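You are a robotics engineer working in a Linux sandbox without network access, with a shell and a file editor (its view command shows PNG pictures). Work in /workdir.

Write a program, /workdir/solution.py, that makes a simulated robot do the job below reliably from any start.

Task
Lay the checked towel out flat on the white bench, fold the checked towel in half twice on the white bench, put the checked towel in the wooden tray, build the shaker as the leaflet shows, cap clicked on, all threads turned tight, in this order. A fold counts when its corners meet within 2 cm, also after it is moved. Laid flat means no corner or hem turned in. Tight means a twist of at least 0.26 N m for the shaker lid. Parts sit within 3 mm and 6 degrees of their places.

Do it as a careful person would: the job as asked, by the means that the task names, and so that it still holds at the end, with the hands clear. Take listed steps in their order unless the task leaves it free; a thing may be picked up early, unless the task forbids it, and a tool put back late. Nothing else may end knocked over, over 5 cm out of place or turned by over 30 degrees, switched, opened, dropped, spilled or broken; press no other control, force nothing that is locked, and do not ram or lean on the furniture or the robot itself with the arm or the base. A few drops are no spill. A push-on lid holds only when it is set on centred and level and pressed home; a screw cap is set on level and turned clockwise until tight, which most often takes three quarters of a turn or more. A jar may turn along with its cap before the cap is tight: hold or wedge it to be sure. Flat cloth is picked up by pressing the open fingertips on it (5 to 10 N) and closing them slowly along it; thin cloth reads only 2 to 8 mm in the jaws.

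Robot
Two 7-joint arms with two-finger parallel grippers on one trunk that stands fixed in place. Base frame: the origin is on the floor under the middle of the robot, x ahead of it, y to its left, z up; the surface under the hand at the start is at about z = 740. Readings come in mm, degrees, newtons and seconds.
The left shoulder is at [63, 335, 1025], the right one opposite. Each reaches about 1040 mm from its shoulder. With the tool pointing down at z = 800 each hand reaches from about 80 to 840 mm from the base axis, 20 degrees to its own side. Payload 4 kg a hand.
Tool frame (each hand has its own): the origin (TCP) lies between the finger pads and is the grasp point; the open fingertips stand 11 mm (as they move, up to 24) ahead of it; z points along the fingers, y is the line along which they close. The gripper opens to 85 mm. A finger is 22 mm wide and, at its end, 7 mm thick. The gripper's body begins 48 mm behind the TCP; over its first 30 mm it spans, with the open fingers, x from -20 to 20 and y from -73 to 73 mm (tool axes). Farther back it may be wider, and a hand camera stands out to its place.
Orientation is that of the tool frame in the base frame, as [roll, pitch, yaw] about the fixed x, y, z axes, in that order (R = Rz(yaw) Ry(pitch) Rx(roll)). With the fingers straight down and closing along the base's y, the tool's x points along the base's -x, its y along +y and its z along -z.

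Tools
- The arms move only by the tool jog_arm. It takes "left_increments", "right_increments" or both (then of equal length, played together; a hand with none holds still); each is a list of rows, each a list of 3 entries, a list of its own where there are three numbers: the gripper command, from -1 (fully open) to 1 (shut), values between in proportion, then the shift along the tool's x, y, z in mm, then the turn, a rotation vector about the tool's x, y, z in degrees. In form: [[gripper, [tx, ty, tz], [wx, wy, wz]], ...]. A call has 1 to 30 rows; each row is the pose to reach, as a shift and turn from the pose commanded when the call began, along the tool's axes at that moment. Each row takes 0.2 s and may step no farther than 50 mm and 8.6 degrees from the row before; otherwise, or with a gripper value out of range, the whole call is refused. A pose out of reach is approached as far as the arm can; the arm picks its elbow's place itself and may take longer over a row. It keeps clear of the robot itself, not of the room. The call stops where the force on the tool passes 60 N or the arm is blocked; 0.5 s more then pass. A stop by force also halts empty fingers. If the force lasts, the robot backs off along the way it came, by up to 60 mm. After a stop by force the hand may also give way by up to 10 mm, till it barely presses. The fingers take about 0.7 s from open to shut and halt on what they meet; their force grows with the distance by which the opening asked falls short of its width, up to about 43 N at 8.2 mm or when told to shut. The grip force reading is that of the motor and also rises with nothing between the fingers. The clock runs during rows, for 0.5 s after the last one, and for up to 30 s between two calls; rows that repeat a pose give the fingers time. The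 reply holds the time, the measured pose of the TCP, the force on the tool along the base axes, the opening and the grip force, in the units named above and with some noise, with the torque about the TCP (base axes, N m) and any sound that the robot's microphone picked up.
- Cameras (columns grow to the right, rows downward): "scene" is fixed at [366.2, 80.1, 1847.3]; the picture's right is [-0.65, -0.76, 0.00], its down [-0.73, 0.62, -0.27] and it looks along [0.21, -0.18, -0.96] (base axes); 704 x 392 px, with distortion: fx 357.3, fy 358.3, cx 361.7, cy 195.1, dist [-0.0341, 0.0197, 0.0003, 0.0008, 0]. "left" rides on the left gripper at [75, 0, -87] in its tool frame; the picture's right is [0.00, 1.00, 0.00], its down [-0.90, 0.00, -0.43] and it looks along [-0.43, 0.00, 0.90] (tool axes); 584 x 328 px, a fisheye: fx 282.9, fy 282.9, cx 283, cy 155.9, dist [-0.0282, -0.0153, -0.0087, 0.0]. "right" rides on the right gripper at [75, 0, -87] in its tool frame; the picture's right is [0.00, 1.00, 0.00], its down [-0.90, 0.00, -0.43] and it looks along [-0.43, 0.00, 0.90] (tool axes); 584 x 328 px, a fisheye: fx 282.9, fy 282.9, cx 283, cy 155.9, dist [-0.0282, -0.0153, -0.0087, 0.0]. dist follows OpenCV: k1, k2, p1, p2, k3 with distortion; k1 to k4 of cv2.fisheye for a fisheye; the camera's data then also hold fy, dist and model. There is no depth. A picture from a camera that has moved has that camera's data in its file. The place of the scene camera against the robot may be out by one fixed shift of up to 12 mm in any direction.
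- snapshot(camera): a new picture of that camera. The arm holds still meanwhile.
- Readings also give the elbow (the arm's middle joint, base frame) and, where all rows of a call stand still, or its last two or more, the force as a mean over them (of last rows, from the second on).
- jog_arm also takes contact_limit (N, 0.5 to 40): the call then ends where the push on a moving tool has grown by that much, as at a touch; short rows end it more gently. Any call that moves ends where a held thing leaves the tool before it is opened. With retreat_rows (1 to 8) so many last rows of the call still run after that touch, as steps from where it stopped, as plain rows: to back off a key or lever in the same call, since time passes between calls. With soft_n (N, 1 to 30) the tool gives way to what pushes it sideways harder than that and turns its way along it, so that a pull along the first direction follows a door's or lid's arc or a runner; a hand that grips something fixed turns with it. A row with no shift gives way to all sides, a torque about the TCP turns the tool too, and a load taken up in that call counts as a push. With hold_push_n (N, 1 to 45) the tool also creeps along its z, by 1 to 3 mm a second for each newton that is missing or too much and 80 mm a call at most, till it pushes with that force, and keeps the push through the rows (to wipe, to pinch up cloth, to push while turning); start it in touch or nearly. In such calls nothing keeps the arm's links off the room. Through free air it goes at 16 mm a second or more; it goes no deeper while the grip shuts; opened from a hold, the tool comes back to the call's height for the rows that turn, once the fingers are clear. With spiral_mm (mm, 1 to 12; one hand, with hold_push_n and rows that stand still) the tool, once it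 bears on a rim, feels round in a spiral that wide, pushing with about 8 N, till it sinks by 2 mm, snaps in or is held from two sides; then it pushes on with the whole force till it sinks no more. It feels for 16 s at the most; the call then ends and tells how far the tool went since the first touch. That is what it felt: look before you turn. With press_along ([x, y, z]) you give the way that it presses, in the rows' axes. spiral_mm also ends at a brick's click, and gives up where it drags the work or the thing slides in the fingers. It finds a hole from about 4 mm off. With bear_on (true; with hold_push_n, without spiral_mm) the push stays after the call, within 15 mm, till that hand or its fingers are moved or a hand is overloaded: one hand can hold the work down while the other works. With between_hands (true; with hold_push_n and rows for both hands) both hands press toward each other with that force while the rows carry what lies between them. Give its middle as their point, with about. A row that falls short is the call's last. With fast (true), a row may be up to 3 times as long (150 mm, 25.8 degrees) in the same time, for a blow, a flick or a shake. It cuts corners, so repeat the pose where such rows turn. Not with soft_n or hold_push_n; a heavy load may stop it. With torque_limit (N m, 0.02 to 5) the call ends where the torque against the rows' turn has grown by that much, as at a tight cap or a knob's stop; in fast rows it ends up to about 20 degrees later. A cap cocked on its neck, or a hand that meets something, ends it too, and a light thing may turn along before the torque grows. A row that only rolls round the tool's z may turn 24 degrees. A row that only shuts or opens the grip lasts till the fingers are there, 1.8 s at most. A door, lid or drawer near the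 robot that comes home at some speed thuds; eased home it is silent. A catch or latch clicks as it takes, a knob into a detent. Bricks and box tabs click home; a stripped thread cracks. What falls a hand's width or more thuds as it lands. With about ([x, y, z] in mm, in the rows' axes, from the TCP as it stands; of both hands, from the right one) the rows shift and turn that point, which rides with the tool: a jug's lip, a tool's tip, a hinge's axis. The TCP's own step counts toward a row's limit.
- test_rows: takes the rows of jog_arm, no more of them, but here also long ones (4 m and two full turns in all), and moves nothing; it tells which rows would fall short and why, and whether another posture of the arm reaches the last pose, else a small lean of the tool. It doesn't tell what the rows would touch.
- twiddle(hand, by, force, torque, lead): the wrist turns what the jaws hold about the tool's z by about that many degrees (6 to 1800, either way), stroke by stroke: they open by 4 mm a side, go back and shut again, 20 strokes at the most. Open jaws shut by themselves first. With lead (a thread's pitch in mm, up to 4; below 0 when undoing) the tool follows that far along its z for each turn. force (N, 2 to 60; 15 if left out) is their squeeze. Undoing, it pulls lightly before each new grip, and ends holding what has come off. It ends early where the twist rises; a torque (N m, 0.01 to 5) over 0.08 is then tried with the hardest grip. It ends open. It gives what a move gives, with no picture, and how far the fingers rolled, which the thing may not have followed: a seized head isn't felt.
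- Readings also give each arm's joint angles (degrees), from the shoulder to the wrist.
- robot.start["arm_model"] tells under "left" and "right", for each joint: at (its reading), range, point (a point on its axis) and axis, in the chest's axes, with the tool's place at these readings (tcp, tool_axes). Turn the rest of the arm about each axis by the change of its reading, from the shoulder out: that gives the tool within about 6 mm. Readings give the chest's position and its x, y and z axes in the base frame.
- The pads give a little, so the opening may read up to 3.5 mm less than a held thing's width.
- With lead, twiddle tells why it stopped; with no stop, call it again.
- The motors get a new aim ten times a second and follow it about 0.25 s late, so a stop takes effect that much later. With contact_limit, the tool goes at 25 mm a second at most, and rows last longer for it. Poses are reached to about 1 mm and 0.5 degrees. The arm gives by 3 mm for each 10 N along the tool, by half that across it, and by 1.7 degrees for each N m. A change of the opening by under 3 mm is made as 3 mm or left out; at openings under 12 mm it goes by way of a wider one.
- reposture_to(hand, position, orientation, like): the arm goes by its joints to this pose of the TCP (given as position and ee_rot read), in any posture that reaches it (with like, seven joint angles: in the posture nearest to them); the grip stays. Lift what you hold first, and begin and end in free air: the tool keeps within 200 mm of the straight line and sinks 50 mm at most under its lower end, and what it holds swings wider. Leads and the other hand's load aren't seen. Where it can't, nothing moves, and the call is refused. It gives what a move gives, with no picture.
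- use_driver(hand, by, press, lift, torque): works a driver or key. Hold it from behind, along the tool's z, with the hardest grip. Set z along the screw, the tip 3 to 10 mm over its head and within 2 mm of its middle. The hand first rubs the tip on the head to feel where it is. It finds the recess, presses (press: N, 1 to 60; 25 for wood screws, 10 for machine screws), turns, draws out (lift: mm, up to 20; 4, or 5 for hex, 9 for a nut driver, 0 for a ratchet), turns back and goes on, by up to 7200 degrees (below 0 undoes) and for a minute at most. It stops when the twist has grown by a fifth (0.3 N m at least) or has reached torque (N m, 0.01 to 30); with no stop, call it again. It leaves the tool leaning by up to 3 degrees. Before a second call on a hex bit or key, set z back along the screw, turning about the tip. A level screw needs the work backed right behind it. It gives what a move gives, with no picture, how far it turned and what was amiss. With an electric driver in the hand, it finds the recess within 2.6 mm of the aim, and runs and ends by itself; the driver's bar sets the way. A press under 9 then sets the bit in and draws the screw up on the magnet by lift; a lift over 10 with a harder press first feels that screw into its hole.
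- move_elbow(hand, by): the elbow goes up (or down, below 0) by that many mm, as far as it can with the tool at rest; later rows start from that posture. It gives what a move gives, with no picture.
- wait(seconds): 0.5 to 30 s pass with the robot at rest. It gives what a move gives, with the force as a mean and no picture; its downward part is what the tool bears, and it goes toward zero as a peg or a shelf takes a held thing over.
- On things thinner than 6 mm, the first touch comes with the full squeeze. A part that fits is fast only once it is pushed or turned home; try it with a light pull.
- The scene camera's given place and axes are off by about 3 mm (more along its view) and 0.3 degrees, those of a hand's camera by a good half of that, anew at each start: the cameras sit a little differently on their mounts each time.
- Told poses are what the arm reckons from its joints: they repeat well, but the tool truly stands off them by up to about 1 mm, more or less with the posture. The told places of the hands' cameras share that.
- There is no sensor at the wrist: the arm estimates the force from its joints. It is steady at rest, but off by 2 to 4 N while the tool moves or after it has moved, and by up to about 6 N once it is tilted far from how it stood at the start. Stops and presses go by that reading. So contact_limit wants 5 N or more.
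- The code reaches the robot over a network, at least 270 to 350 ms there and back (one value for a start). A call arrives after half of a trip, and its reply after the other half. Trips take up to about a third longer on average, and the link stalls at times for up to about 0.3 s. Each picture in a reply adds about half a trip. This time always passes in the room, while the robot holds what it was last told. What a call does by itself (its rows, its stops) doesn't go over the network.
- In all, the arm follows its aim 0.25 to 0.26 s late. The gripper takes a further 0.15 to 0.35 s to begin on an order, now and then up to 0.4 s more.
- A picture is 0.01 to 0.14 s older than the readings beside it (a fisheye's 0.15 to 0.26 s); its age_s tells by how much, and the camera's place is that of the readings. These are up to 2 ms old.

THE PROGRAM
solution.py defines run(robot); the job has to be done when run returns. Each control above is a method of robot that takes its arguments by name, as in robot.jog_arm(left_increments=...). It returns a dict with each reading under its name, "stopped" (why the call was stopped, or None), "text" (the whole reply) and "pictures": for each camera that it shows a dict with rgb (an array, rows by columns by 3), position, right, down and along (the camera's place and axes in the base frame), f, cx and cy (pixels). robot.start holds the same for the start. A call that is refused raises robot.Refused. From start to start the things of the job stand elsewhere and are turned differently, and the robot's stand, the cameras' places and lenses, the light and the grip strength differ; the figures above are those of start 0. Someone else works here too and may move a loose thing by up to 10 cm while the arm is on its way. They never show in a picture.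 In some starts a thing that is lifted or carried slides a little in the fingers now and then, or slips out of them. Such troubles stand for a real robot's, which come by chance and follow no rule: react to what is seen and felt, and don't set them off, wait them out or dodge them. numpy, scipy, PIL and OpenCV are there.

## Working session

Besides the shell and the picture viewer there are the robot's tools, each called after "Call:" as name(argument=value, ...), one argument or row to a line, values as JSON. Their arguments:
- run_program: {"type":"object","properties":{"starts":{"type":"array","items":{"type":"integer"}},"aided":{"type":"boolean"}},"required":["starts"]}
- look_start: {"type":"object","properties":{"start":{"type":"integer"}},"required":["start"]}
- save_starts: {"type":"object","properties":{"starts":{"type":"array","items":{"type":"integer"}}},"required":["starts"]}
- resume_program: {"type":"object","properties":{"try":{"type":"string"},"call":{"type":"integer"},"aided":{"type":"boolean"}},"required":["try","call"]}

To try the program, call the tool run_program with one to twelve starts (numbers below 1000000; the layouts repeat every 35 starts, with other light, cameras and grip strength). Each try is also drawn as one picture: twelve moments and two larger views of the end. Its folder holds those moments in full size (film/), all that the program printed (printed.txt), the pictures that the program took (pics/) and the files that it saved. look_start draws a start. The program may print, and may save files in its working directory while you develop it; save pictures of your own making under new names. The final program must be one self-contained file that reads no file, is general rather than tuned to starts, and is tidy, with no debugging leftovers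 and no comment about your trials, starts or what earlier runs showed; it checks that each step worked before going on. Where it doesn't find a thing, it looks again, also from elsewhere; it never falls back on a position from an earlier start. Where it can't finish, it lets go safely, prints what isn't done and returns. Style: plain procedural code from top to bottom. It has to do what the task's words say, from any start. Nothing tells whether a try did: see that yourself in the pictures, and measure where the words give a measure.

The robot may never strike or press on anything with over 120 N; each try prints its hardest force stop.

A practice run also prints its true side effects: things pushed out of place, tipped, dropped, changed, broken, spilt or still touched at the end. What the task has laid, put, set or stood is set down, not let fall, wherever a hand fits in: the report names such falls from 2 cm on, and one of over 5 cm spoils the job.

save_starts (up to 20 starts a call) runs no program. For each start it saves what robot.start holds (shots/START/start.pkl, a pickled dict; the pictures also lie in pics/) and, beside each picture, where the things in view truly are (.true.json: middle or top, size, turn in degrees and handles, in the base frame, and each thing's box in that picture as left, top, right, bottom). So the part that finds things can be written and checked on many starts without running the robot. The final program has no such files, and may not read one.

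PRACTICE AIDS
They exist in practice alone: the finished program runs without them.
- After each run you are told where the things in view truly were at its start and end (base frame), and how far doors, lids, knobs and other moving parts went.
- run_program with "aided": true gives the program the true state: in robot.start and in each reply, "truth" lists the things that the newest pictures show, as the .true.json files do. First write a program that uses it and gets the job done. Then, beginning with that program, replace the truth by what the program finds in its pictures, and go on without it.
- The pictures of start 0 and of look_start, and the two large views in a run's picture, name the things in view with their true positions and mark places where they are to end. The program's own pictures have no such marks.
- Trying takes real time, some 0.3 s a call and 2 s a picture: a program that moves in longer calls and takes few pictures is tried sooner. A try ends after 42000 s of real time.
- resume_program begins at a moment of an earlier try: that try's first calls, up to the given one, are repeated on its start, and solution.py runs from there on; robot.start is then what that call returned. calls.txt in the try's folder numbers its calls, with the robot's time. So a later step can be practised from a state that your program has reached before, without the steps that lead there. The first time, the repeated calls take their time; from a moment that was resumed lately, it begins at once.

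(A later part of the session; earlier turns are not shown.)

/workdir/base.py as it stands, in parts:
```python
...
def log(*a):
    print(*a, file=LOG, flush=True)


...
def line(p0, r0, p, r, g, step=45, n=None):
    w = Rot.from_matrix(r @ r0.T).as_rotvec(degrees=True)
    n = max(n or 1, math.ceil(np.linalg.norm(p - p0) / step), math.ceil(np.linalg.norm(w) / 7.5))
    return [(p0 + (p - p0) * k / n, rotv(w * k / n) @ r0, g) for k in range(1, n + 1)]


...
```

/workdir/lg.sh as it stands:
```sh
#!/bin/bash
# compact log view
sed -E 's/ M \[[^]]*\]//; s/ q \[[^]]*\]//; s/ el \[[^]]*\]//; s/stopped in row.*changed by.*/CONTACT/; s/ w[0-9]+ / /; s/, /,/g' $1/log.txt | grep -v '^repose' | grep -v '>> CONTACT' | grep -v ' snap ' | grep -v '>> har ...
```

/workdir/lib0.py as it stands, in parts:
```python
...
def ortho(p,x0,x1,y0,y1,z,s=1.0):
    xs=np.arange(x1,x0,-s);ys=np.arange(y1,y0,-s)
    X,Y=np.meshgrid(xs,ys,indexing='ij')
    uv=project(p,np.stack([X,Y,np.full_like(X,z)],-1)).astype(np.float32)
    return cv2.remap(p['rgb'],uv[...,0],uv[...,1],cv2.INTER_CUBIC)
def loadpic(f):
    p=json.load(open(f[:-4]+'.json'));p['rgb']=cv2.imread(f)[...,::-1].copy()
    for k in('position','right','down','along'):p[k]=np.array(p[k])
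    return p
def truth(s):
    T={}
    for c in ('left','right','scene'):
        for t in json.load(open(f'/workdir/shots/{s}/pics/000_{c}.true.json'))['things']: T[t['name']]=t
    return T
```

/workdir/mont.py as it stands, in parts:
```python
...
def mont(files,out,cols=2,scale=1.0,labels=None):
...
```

```bash
cd /workdir && for s in 9 0 27; do echo == $s; ./lg.sh runs/013_start$s 170 | grep -E "TW|NIP|>>|stopped"; done; ls runs/013_start48/pics runs/013_start2/pics
```

```text
== 9
    >> right hand out of reach,approached as far as the arm can: row 1
   TW start 7 [[297,-57,744],[536,-229,743],[673,-398,741],[438,-203,742]] 0.57 762.0
   NIP 50 [('left',3.1,13.8),('right',2.7,11.6)]
   TW l1 pinched 12 [[320,-51,742],[547,-228,743],[650,-400,741],[448,-204,742]] 0.51 773.0
   TW l1 hang 15 [[331,-42,763],[330,-347,759],[360,-411,941],[322,-198,904]] 0.1 1036.0
   TW l1 20 [[351,-42,741],[343,-346,752],[597,-401,765],[492,-196,742]] 0.6 778.0
   NIP 46 [('left',3.9,13.8),('right',2.7,6.4)]
   TW l2 pinched 25 [[373,-44,740],[359,-350,749],[590,-409,754],[480,-196,742]] 0.57 772.0
   TW l2 hang 27 [[765,-69,1145],[744,-368,1152],[706,-380,773],[722,-70,775]] 0.14 1184.0
   TW laid 29 [[318,-61,741],[309,-372,751],[690,-381,741],[674,-86,741]] 0.87 763.0
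   TW flat 33 [[302,-58,741],[280,-365,753],[690,-381,741],[674,-86,741]] 0.9 759.0
== 0
   TW start 6 [[347,43,744],[586,-129,743],[723,-298,741],[488,-103,742]] 0.57 762.0
   NIP 50 [('left',4.0,6.0),('right',3.6,4.8)]
   TW l1 pinched 11 [[373,52,741],[597,-127,743],[700,-299,741],[498,-103,742]] 0.51 771.0
   TW l1 hang 14 [[384,60,765],[382,-246,757],[450,-278,931],[369,-99,902]] 0.12 1036.0
   TW l1 19 [[401,61,741],[388,-246,753],[667,-268,741],[541,-99,743]] 0.59 774.0
   NIP 46 [('left',5.2,7.8),('right',2.3,42.9)]
   TW l2 pinched 24 [[424,60,740],[403,-249,747],[664,-270,741],[531,-98,743]] 0.56 771.0
   TW l2 hang 26 [[815,39,1153],[795,-271,1149],[795,-275,772],[806,34,777]] 0.07 1183.0
   TW laid 28 [[382,38,740],[356,-273,749],[775,-280,741],[774,36,741]] 0.93 765.0
   TW flat 32 [[396,37,741],[333,-260,749],[775,-280,741],[774,36,741]] 0.94 760.0
   NIP 46 [('left',3.6,4.8),('right',2.3,18.2)]
   TW f1 pinched 37 [[393,36,741],[360,-269,752],[742,-288,741],[755,28,741]] 0.84 765.0
   TW f1 hang 40 [[588,19,741],[615,-256,754],[639,-273,785],[632,38,793]] 0.13 982.0
   TW f1 down 42 [[606,25,741],[585,-248,741],[584,-269,755],[567,43,745]] 0.46 771.0
   TW f1 46 [[606,25,741],[585,-248,741],[584,-269,755],[567,43,744]] 0.49 771.0
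   NIP 70 [('left',11.5,42.7)]
   TW f2 pinched 52 [[607,4,741],[587,-243,741],[584,-241,759],[567,17,745]] 0.42 775.0
   TW f2 hang 55 [[609,4,741],[587,-243,741],[524,-200,747],[524,-125,771]] 0.32 919.0
   TW f2 59 [[611,7,741],[587,-243,741],[576,-159,749],[540,-111,742]] 0.34 791.0
   NIP 64 [('left',4.4,10.5)]
   TW t pinched 65 [[607,27,741],[592,-247,741],[576,-137,745],[539,-93,742]] 0.34 789.0
   TW t hang 70 [[674,205,805],[567,-61,741],[598,40,743],[610,102,759]] 0.25 901.0
   TW stowed 73 [[691,243,747],[590,-38,741],[606,64,743],[621,113,770]] 0.36 802.0
== 27
   TW start 6 [[397,93,744],[636,-79,743],[773,-248,741],[538,-53,742]] 0.57 762.0
   NIP 50 [('left',3.2,28.2),('right',4.5,5.4)]
   TW l1 pinched 11 [[420,100,742],[647,-76,744],[747,-251,741],[548,-52,742]] 0.51 773.0
   TW l1 hang 14 [[439,109,765],[425,-196,760],[419,-261,948],[415,-43,902]] 0.12 1038.0
   TW l1 19 [[452,108,741],[445,-195,752],[686,-256,759],[591,-42,742]] 0.61 777.0
   NIP 46 [('left',6.1,6.2),('right',4.5,2.8)]
   TW l2 pinched 24 [[474,107,740],[460,-198,750],[686,-255,759],[578,-42,742]] 0.58 766.0
   TW l2 hang 26 [[867,85,1154],[853,-214,1147],[824,-230,775],[836,76,776]] 0.1 1180.0
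   TW laid 28 [[425,87,740],[409,-222,752],[824,-227,741],[810,86,749]] 0.9 766.0
   TW flat 32 [[400,85,741],[384,-218,752],[824,-227,741],[810,86,750]] 0.95 761.0
   NIP 46 [('left',1.6,27.2),('right',6.7,9.4)]
   TW f1 pinched 37 [[385,79,741],[397,-226,753],[797,-231,741],[794,82,750]] 0.91 760.0
   TW f1 hang 40 [[641,99,741],[628,-204,751],[708,-225,766],[704,66,783]] 0.16 976.0
   TW f1 down 42 [[649,93,741],[618,-213,745],[634,-231,757],[636,79,753]] 0.48 767.0
   TW f1 46 [[649,93,741],[618,-213,744],[634,-231,758],[636,79,753]] 0.49 765.0
   NIP 66 [('left',14.1,27.4),('right',2.9,27.4)]
   TW f2 pinched 54 [[670,67,741],[624,-197,743],[625,-210,752],[625,50,754]] 0.42 773.0
   TW f2 hang 57 [[511,10,741],[537,-164,743],[641,-134,766],[607,-66,789]] 0.18 920.0
   TW f2 62 [[503,20,741],[544,-166,742],[651,-95,741],[590,-16,747]] 0.3 781.0
   NIP 64 [('left',1.6,27.9)]
   TW t pinched 68 [[504,27,741],[547,-164,741],[644,-89,741],[588,-12,743]] 0.32 774.0
   TW t hang 73 [[537,160,741],[563,71,744],[692,169,741],[662,179,752]] 0.22 901.0
   TW stowed 76 [[536,153,741],[575,86,743],[706,169,753],[670,202,747]] 0.3 809.0
runs/013_start2/pics:
000_left.json
000_left.png
000_right.json
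000_right.png
000_scene.json
000_scene.png
006_left.json
006_left.png
007_right.json
007_right.png
015_right.json
015_right.png
019_scene.json
019_scene.png
024_left.json
024_left.png
025_right.json
025_right.png
032_right.json
032_right.png
035_scene.json
035_scene.png
038_scene.json
038_scene.png
042_left.json
042_left.png
043_right.json
043_right.png
050_right.json
050_right.png
054_scene.json
054_scene.png
056_scene.json
056_scene.png
060_left.json
060_left.png
061_right.json
061_right.png

runs/013_start48/pics:
000_left.json
000_left.png
000_right.json
000_right.png
000_scene.json
000_scene.png
008_left.json
008_left.png
009_right.json
009_right.png
017_right.json
017_right.png
021_scene.json
021_scene.png
026_left.json
026_left.png
027_right.json
027_right.png
035_right.json
035_right.png
038_scene.json
038_scene.png
041_scene.json
041_scene.png
045_left.json
045_left.png
046_right.json
046_right.png
053_right.json
053_right.png
057_scene.json
057_scene.png
059_scene.json
059_scene.png
062_left.json
062_left.png
063_right.json
063_right.png
072_left.json
072_left.png
075_right.json
075_right.png
079_right.json
079_right.png
080_left.json
080_left.png
081_scene.json
081_scene.png
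086_left.json
086_left.png
088_right.json
088_right.png
092_scene.json
092_scene.png
095_left.json
095_left.png
```

View /workdir/runs/013_start48/film.png

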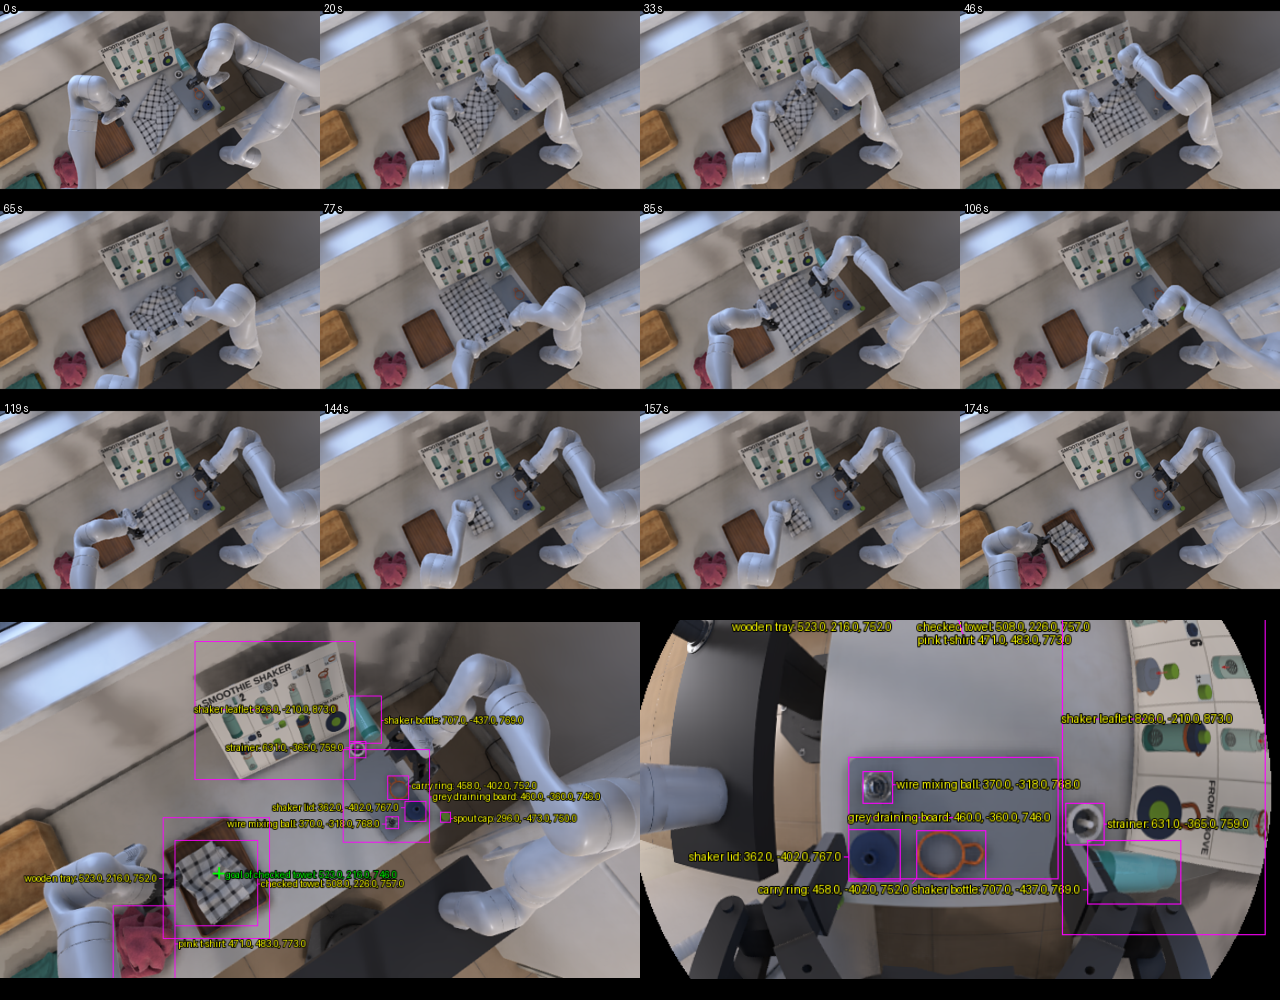

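```bash
cd /workdir && cat lib0.py mont.py && cat > /tmp/o.py <<'E'
import sys,glob,cv2,numpy as np
sys.path.insert(0,'/workdir')
from lib0 import *
ims=[]
for f in sys.argv[2:]:
    p=loadpic(f)
    c=np.array(p['position'])
    o=ortho(p,250,900,-480,200,742,1.5) 
    ims.append(o)
print(ims[0].shape)
E
python3 mont.py /tmp/m.png 3 0.8 runs/013_start48/pics/045_left.png runs/013_start48/pics/062_left.png runs/013_start48/pics/080_left.png runs/013_start2/pics/042_left.png runs/013_start2/pics/060_left.png runs/013_start2/pics/061_right.png $(ls runs/013_start1/pics/*left.png | sed -n '4p;5p;8p') $(ls runs/013_start9/pics/*left.png | sed -n '4p')  $(ls runs/013_start27/pics/*left.png | sed -n '4p;5p')
```

```text
import numpy as np,cv2,json,pickle
def project(p,X):
    X=np.asarray(X,float);d=X-np.asarray(p['position'])
    x=d@np.asarray(p['right']);y=d@np.asarray(p['down']);z=d@np.asarray(p['along'])
    k=p['dist']
    if p['model']=='fisheye':
        r=np.hypot(x,y)+1e-9;t=np.arctan2(r,z);td=t*(1+k[0]*t**2+k[1]*t**4+k[2]*t**6+k[3]*t**8)
        td=np.where(t>1.35,9,td)
        u=td*x/r;v=td*y/r
    else:
        a=x/z;b=y/z;r2=a*a+b*b;s=1+k[0]*r2+k[1]*r2**2+k[4]*r2**3
        u=a*s+2*k[2]*a*b+k[3]*(r2+2*a*a);v=b*s+k[2]*(r2+2*b*b)+2*k[3]*a*b
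    return np.stack([p['cx']+p['f']*u,p['cy']+p['fy']*v],-1)
def ortho(p,x0,x1,y0,y1,z,s=1.0):
    xs=np.arange(x1,x0,-s);ys=np.arange(y1,y0,-s)
    X,Y=np.meshgrid(xs,ys,indexing='ij')
    uv=project(p,np.stack([X,Y,np.full_like(X,z)],-1)).astype(np.float32)
    return cv2.remap(p['rgb'],uv[...,0],uv[...,1],cv2.INTER_CUBIC)
def loadpic(f):
    p=json.load(open(f[:-4]+'.json'));p['rgb']=cv2.imread(f)[...,::-1].copy()
    for k in('position','right','down','along'):p[k]=np.array(p[k])
    return p
def truth(s):
    T={}
    for c in ('left','right','scene'):
        for t in json.load(open(f'/workdir/shots/{s}/pics/000_{c}.true.json'))['things']: T[t['name']]=t
    return T
import sys,cv2,numpy as np
def mont(files,out,cols=2,scale=1.0,labels=None):
    ims=[cv2.imread(f) if isinstance(f,str) else f for f in files]
    ims=[cv2.resize(i,None,fx=scale,fy=scale,interpolation=cv2.INTER_CUBIC if scale>1 else cv2.INTER_AREA) for i in ims]
    h=max(i.shape[0] for i in ims);w=max(i.shape[1] for i in ims)
    rows=(len(ims)+cols-1)//cols
    M=np.zeros((rows*h,cols*w,3),np.uint8)
    for k,i in enumerate(ims):
        r,c=divmod(k,cols);M[r*h:r*h+i.shape[0],c*w:c*w+i.shape[1]]=i
        if labels: cv2.putText(M,str(labels[k]),(c*w+4,r*h+16),0,0.5,(0,255,255),1)
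    cv2.imwrite(out,M)
if __name__=='__main__':
    out=sys.argv[1];cols=int(sys.argv[2]);sc=float(sys.argv[3]);fs=sys.argv[4:]
    mont(fs,out,cols,sc,[f[-32:] for f in fs])
```

View /tmp/m.png

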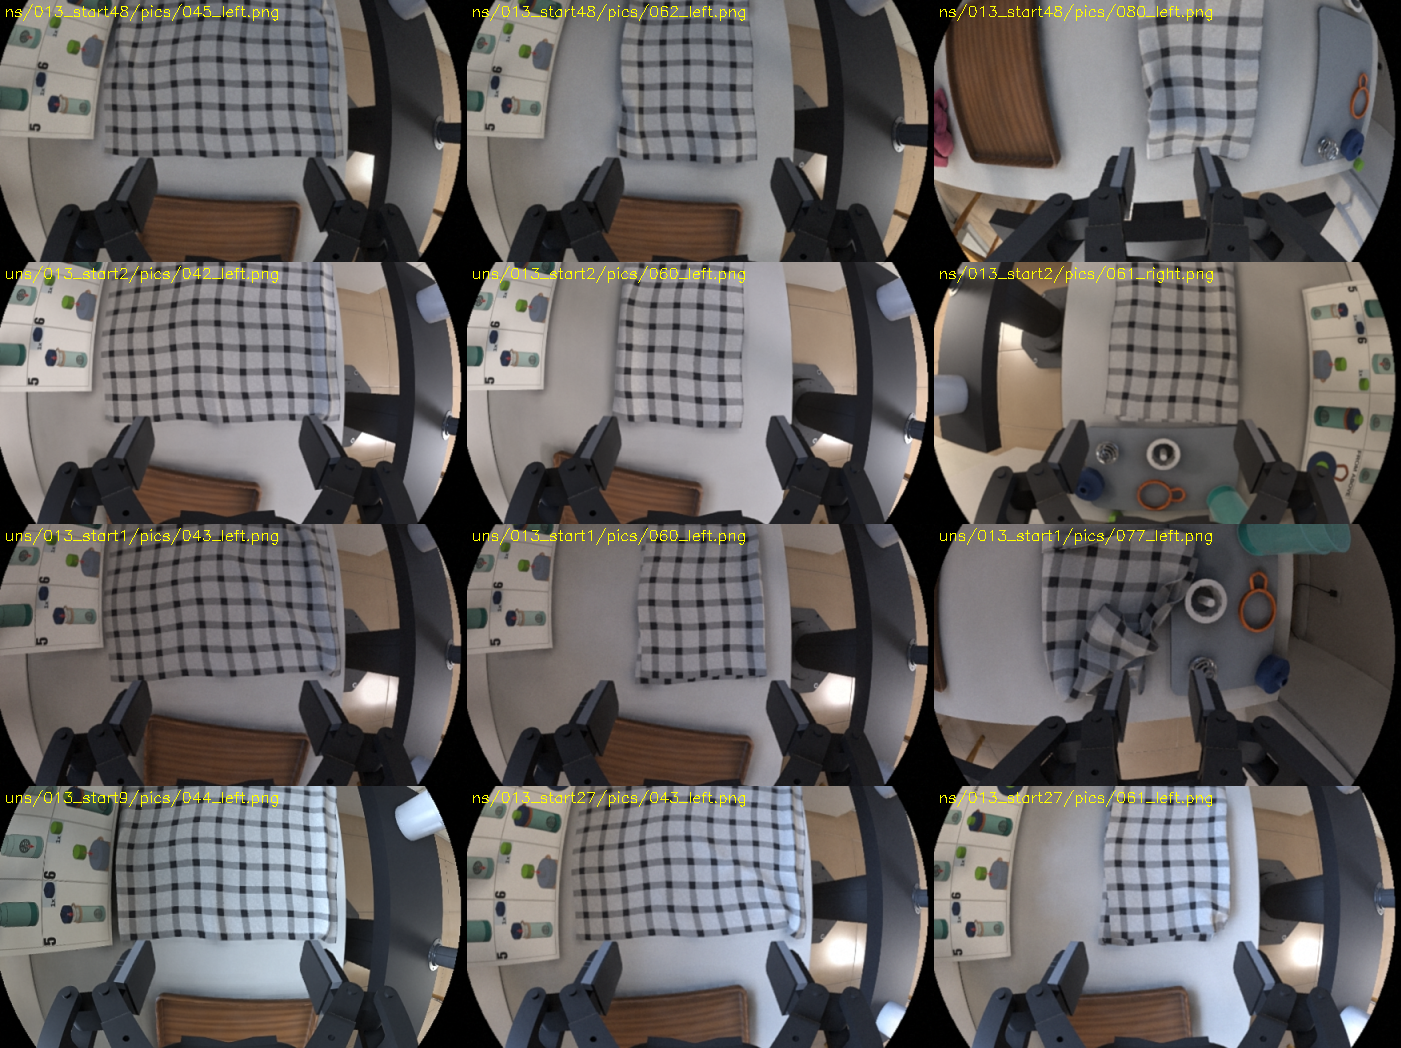

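```bash
cd /workdir && cat > ov.py <<'E'
import sys,glob,cv2,re,json,numpy as np,os
from lib0 import *
from mont import mont
def tws(run):
    out=[];k=0
    for l in open(run+'/log.txt'):
        m=re.match(r'\s+TW (.*) (\d+) (\[\[.*\]\]) (\S+) (\S+)',l)
        if m: out.append((m[1],int(m[2]),np.array(json.loads(m[3])),float(m[4])))
    return out
def both(fl,fr,x0,x1,y0,y1,s,z=742):
    a=ortho(loadpic(fl),x0,x1,y0,y1,z,s);b=ortho(loadpic(fr),x0,x1,y0,y1,z,s)
    h=a.shape[1]//2
    a[:,h:]=b[:,h:]
    return a[...,::-1].copy()
def pairs(run):
    fs=sorted(glob.glob(run+'/pics/*.png'));o=[]
    for a,b in zip(fs,fs[1:]):
        if a.endswith('left.png') and b.endswith('right.png') and int(os.path.basename(b)[:3])==int(os.path.basename(a)[:3])+1: o.append((a,b))
    return o
if __name__=='__main__':
    tag=sys.argv[1];ims=[];lab=[]
    for run in sys.argv[2:]:
        T=[t for t in tws(run) if t[0] in('start','l1','flat','f1')]
        for t,(a,b) in zip(T,pairs(run)):
            if t[0]!=tag: continue
            c=t[2].mean(0);s=1.2
            x1=c[0]+280;y1=c[1]+220
            im=both(a,b,c[0]-280,x1,c[1]-220,y1,s)
            for n,p in zip('ABCD',t[2]):
                q=(int((y1-p[1])/s),int((x1-p[0])/s));cv2.circle(im,q,4,(0,0,255),1);cv2.putText(im,n,(q[0]+5,q[1]),0,0.5,(0,0,255),1)
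            ims.append(im);lab.append(run[-9:]+' %.2f'%t[3])
    mont(ims,'/tmp/m.png',3,1.0,lab)
E
python3 ov.py flat runs/013_start{48,1,2,9,0,27}
```

```text
(no output)
```

View /tmp/m.png

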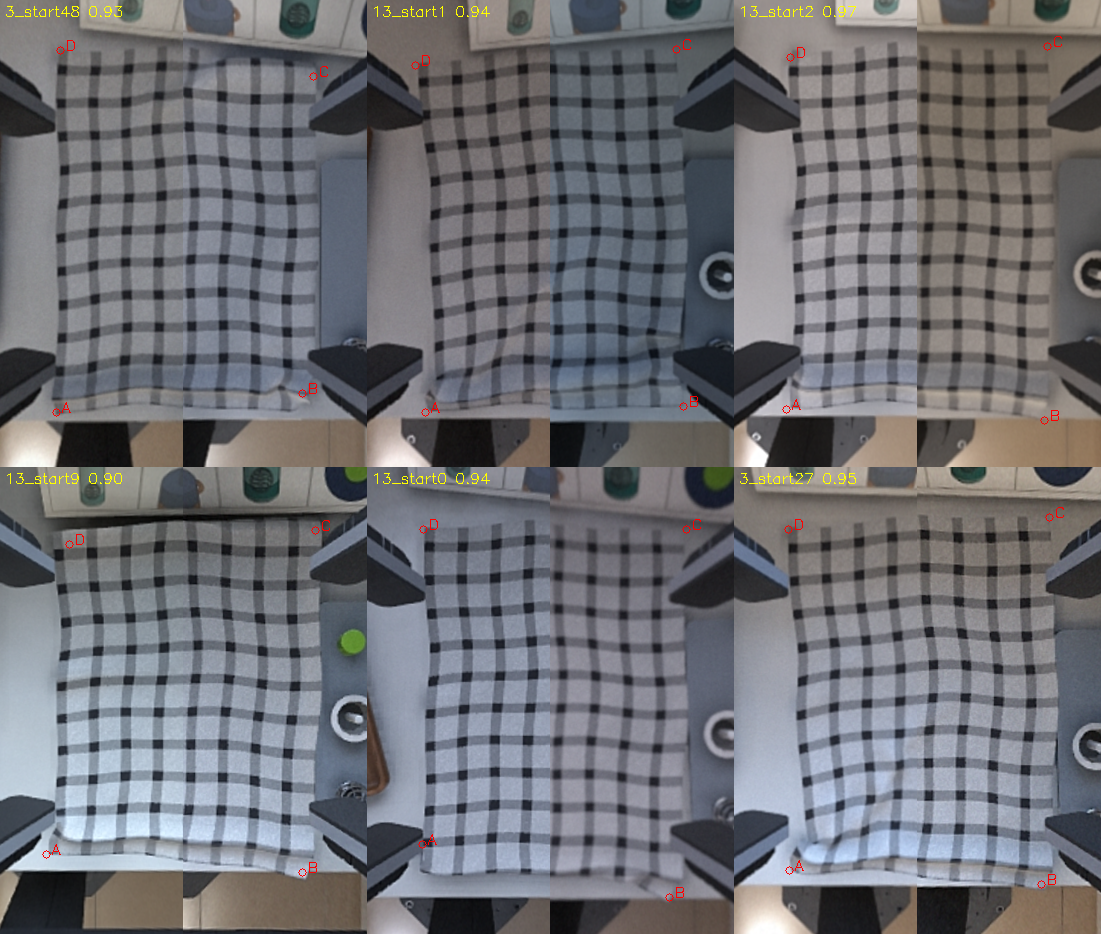

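```bash
cd /workdir && python3 -c "
from lib0 import *
t=truth(0)
for k in t: print(k, {a:b for a,b in t[k].items() if a not in('name',)})
" | cut -c1-600; cat runs/013_start48/printed.txt | head -60; python3 ov.py f1 runs/013_start{48,1,2,0,27}
```

```text
checked towel {'centre': [554.0, -120.0, 743.0], 'corners': [[743.0, -273.0, 755.0], [600.0, 38.0, 748.0], [347.0, 43.0, 744.0], [515.0, -268.0, 749.0]], 'top_z': 762.0, 'own_corners': [[347.0, 43.0, 744.0], [586.0, -129.0, 743.0], [723.0, -298.0, 741.0], [488.0, -103.0, 742.0]], 'lies_open': 0.57, 'box': [345, 135, 417, 292]}
white bench {'top': [680.0, 210.0, 740.0], 'size': [1360.0, 680.0], 'yaw': -90.0}
linen tray {'top': [576.0, 215.0, 746.0], 'size': [208.0, 278.0], 'yaw': -75.0}
shaker bottle {'centre': [656.0, -438.0, 823.0], 'size': [58.0, 58.0, 150.0], 'yaw': -16.0, 'tilt': 0, 'foot_top_z': [748.0, 898.0], 'box': [417, 94, 443, 133]}
wire mixing ball {'centre': [441.0, -326.0, 768.0], 'size': [38.0, 38.0, 38.0], 'yaw': -88.0, 'tilt': 0, 'foot_top_z': [749.0, 787.0], 'box': [442, 184, 453, 196]}
strainer {'centre': [531.0, -323.0, 767.0], 'size': [52.0, 49.0, 39.0], 'yaw': -88.0, 'tilt': 0, 'foot_top_z': [748.0, 787.0], 'box': [419, 162, 436, 178]}
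carry ring {'centre': [533.0, -407.0, 752.0], 'size': [60.0, 87.0, 8.0], 'yaw': -88.0, 'tilt': 0, 'foot_top_z': [748.0, 756.0], 'box': [434, 146, 448, 161]}
shaker lid {'centre': [409.0, -460.0, 764.0], 'size': [60.0, 60.0, 38.0], 'yaw': -154.0, 'tilt': 10, 'foot_top_z': [738.0, 789.0], 'box': [473, 163, 493, 183]}
spout cap {'centre': [663.0, -356.0, 758.0], 'size': [27.0, 27.0, 20.0], 'yaw': 114.0, 'tilt': 0, 'foot_top_z': [748.0, 768.0], 'box': [403, 132, 411, 142]}
grey draining board {'centre': [533.0, -365.0, 746.0], 'size': [160.0, 270.0, 13.0], 'yaw': -88.0, 'tilt': 0, 'foot_top_z': [740.0, 753.0], 'box': [391, 127, 478, 209]}
wooden tray {'centre': [576.0, 215.0, 752.0], 'size': [220.0, 290.0, 25.0], 'yaw': -75.0, 'tilt': 0, 'foot_top_z': [740.0, 765.0], 'box': [226, 215, 344, 330]}
```

View /tmp/m.png

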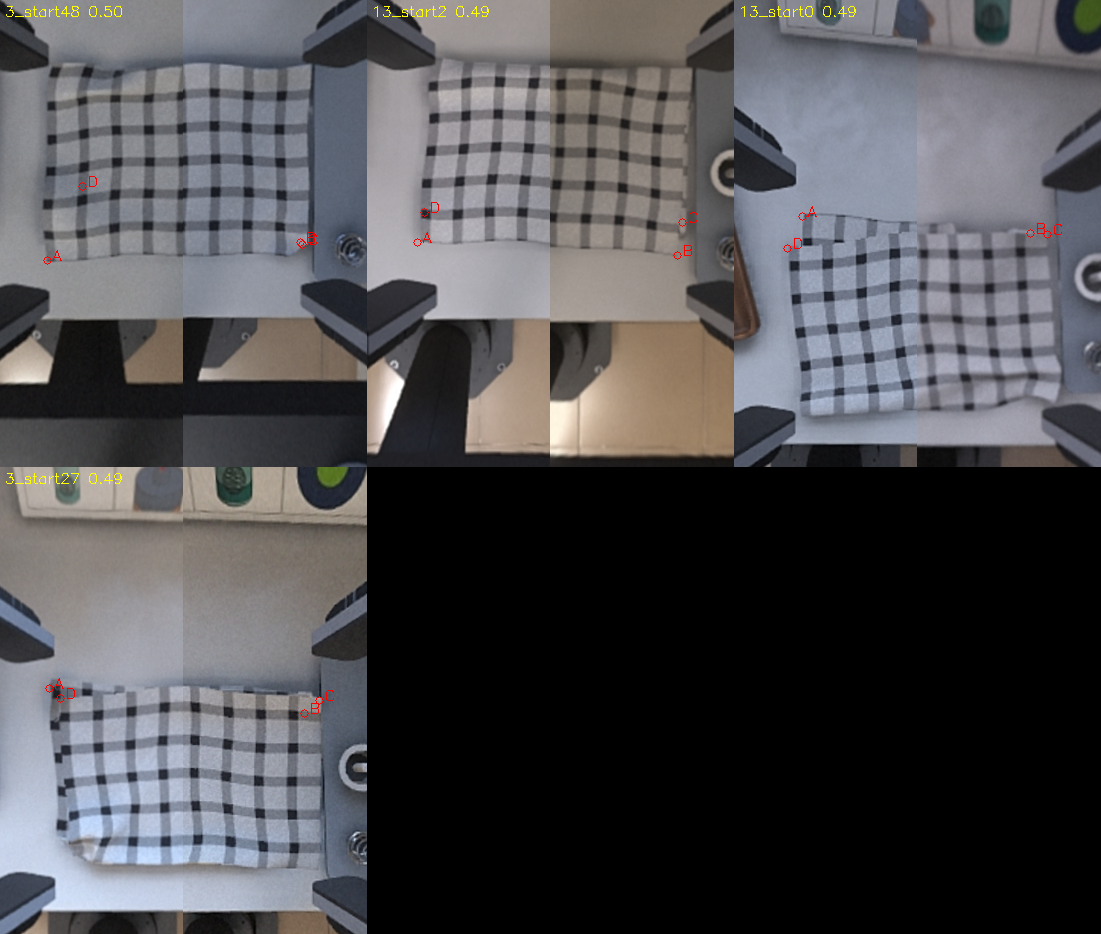

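```bash
cd /workdir && python3 mont.py /tmp/m.png 2 1.25 runs/013_start48/pics/075_right.png runs/013_start48/pics/088_right.png runs/013_start2/pics/050_right.png runs/013_start48/pics/095_left.png
```

```text
(no output)
```

View /tmp/m.png

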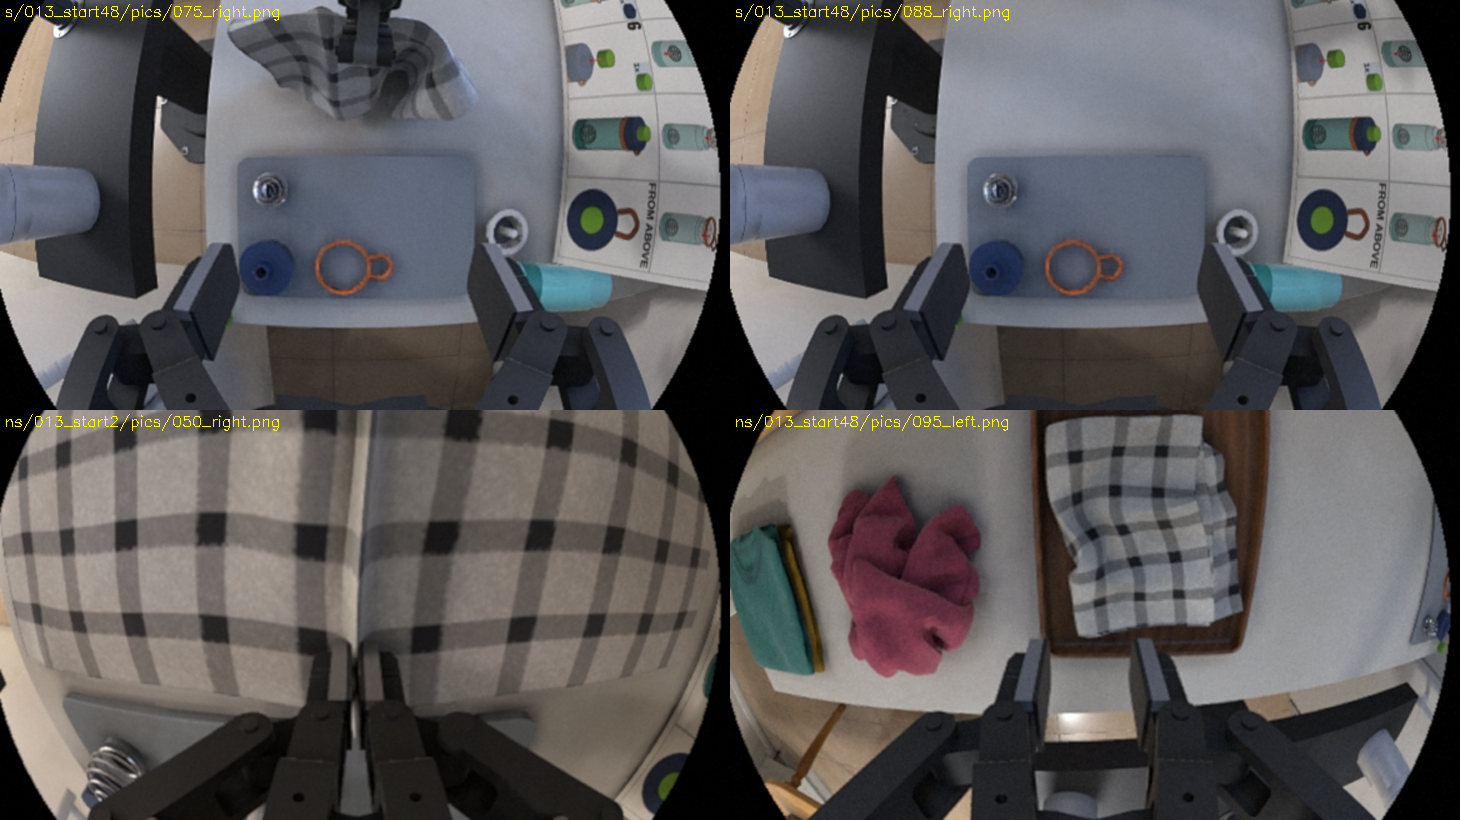

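```bash
cd /workdir && cat > /tmp/r.py <<'E'
import sys;sys.path.insert(0,'/workdir')
from ov import *
ims=[]
for run in ('013_start2','013_start1','013_start27','013_start48'):
    run='runs/'+run
    T={t[0]:t for t in tws(run)}
    fs=sorted(glob.glob(run+'/pics/*right.png'))
    f=[x for x in fs if int(os.path.basename(x)[:3])>int(os.path.basename(pairs(run)[2][1])[:3])][0]
    p=loadpic(f);c=T['f1 pinched'][2];m=(c[1]+c[2])/2
    s=0.5
    im=ortho(p,m[0]-130,m[0]+130,m[1]-20,m[1]+130,742,s)[...,::-1].copy()
    print(run,p['position'],c.tolist())
    for k in range(-120,130,20):
        y=int((m[0]+130-(p['position'][0]+k))/s);cv2.line(im,(0,y),(10,y),(0,0,255));cv2.putText(im,str(k),(10,y+4),0,0.4,(0,0,255))
    ims.append(im)
mont(ims,'/tmp/m.png',4,1.0)
E
python3 /tmp/r.py
```

```text
runs/013_start2 [ 605.5 -271.2  851.9] [[411, -45, 741], [396, -358, 741], [815, -367, 741], [805, -58, 755]]
runs/013_start1 [ 614.3 -180.5  854.2] [[389, 31, 741], [396, -280, 741], [805, -273, 741], [788, 41, 741]]
runs/013_start27 [ 605.9 -129.3  852.6] [[385, 79, 741], [397, -226, 753], [797, -231, 741], [794, 82, 750]]
runs/013_start48 [ 505.7 -169.8  852.1] [[295, 44, 741], [316, -254, 741], [710, -270, 741], [699, 42, 752]]
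```

View /tmp/m.png

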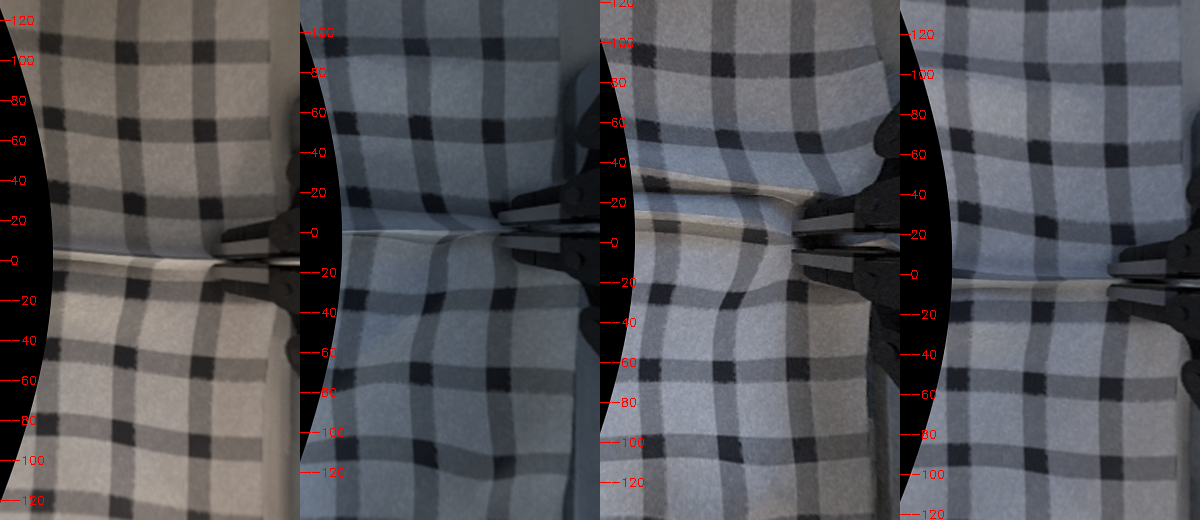

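```bash
cd /workdir
python3 -c "
from lib0 import *
import numpy as np
for s in range(35):
    t=truth(s);b=t['white bench']['top'];tr=t.get('linen tray');lf=t.get('shaker leaflet')
    print(s,b[:2],tr['top'][:2],tr['yaw'],lf and (lf['centre'][0]-b[0],lf['centre'][1]-b[1],lf['yaw'],lf['size']))
"
```

```text
0 [680.0, 210.0] [576.0, 215.0] -75.0 None
1 [730.0, 210.0] [607.0, 223.0] -98.0 None
2 [730.0, 110.0] [698.0, 138.0] -99.0 None
3 [730.0, 210.0] [582.0, 166.0] -87.0 None
4 [680.0, 210.0] [584.0, 244.0] -79.0 None
5 [730.0, 160.0] [548.0, 141.0] -89.0 None
6 [680.0, 210.0] [570.0, 249.0] -93.0 None
7 [680.0, 210.0] [652.0, 212.0] -116.0 None
8 [730.0, 210.0] [602.0, 245.0] -100.0 None
9 [630.0, 110.0] [483.0, 143.0] -94.0 (175.0, -373.0, -89.0, [420.0, 193.0, 265.0])
10 [630.0, 210.0] [560.0, 210.0] -70.0 (199.0, -405.0, -81.0, [420.0, 193.0, 265.0])
11 [630.0, 110.0] [595.0, 62.0] -88.0 None
12 [680.0, 210.0] [601.0, 196.0] -94.0 None
13 [630.0, 210.0] [523.0, 216.0] -93.0 None
14 [630.0, 210.0] [490.0, 222.0] -84.0 None
15 [730.0, 160.0] [640.0, 185.0] -77.0 None
16 [680.0, 160.0] [559.0, 119.0] -88.0 None
17 [580.0, 110.0] [469.0, 131.0] -78.0 None
18 [730.0, 260.0] [584.0, 286.0] -75.0 None
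19 [680.0, 160.0] [593.0, 160.0] -98.0 None
20 [580.0, 160.0] [465.0, 153.0] -93.0 (182.0, -331.0, -93.0, [420.0, 193.0, 265.0])
21 [680.0, 160.0] [576.0, 113.0] -93.0 None
22 [680.0, 160.0] [575.0, 164.0] -91.0 None
23 [680.0, 110.0] [622.0, 133.0] -85.0 None
24 [630.0, 160.0] [548.0, 128.0] -99.0 None
25 [730.0, 160.0] [691.0, 117.0] -90.0 None
26 [730.0, 160.0] [629.0, 145.0] -72.0 None
27 [730.0, 260.0] [641.0, 288.0] -82.0 None
28 [680.0, 160.0] [634.0, 162.0] -85.0 None
29 [730.0, 260.0] [630.0, 257.0] -111.0 None
30 [580.0, 210.0] [418.0, 215.0] -101.0 (176.0, -395.0, -90.0, [420.0, 193.0, 265.0])
31 [680.0, 160.0] [576.0, 198.0] -85.0 None
32 [730.0, 260.0] [579.0, 275.0] -90.0 None
33 [730.0, 110.0] [586.0, 128.0] -101.0 None
34 [730.0, 260.0] [663.0, 295.0] -90.0 None
```

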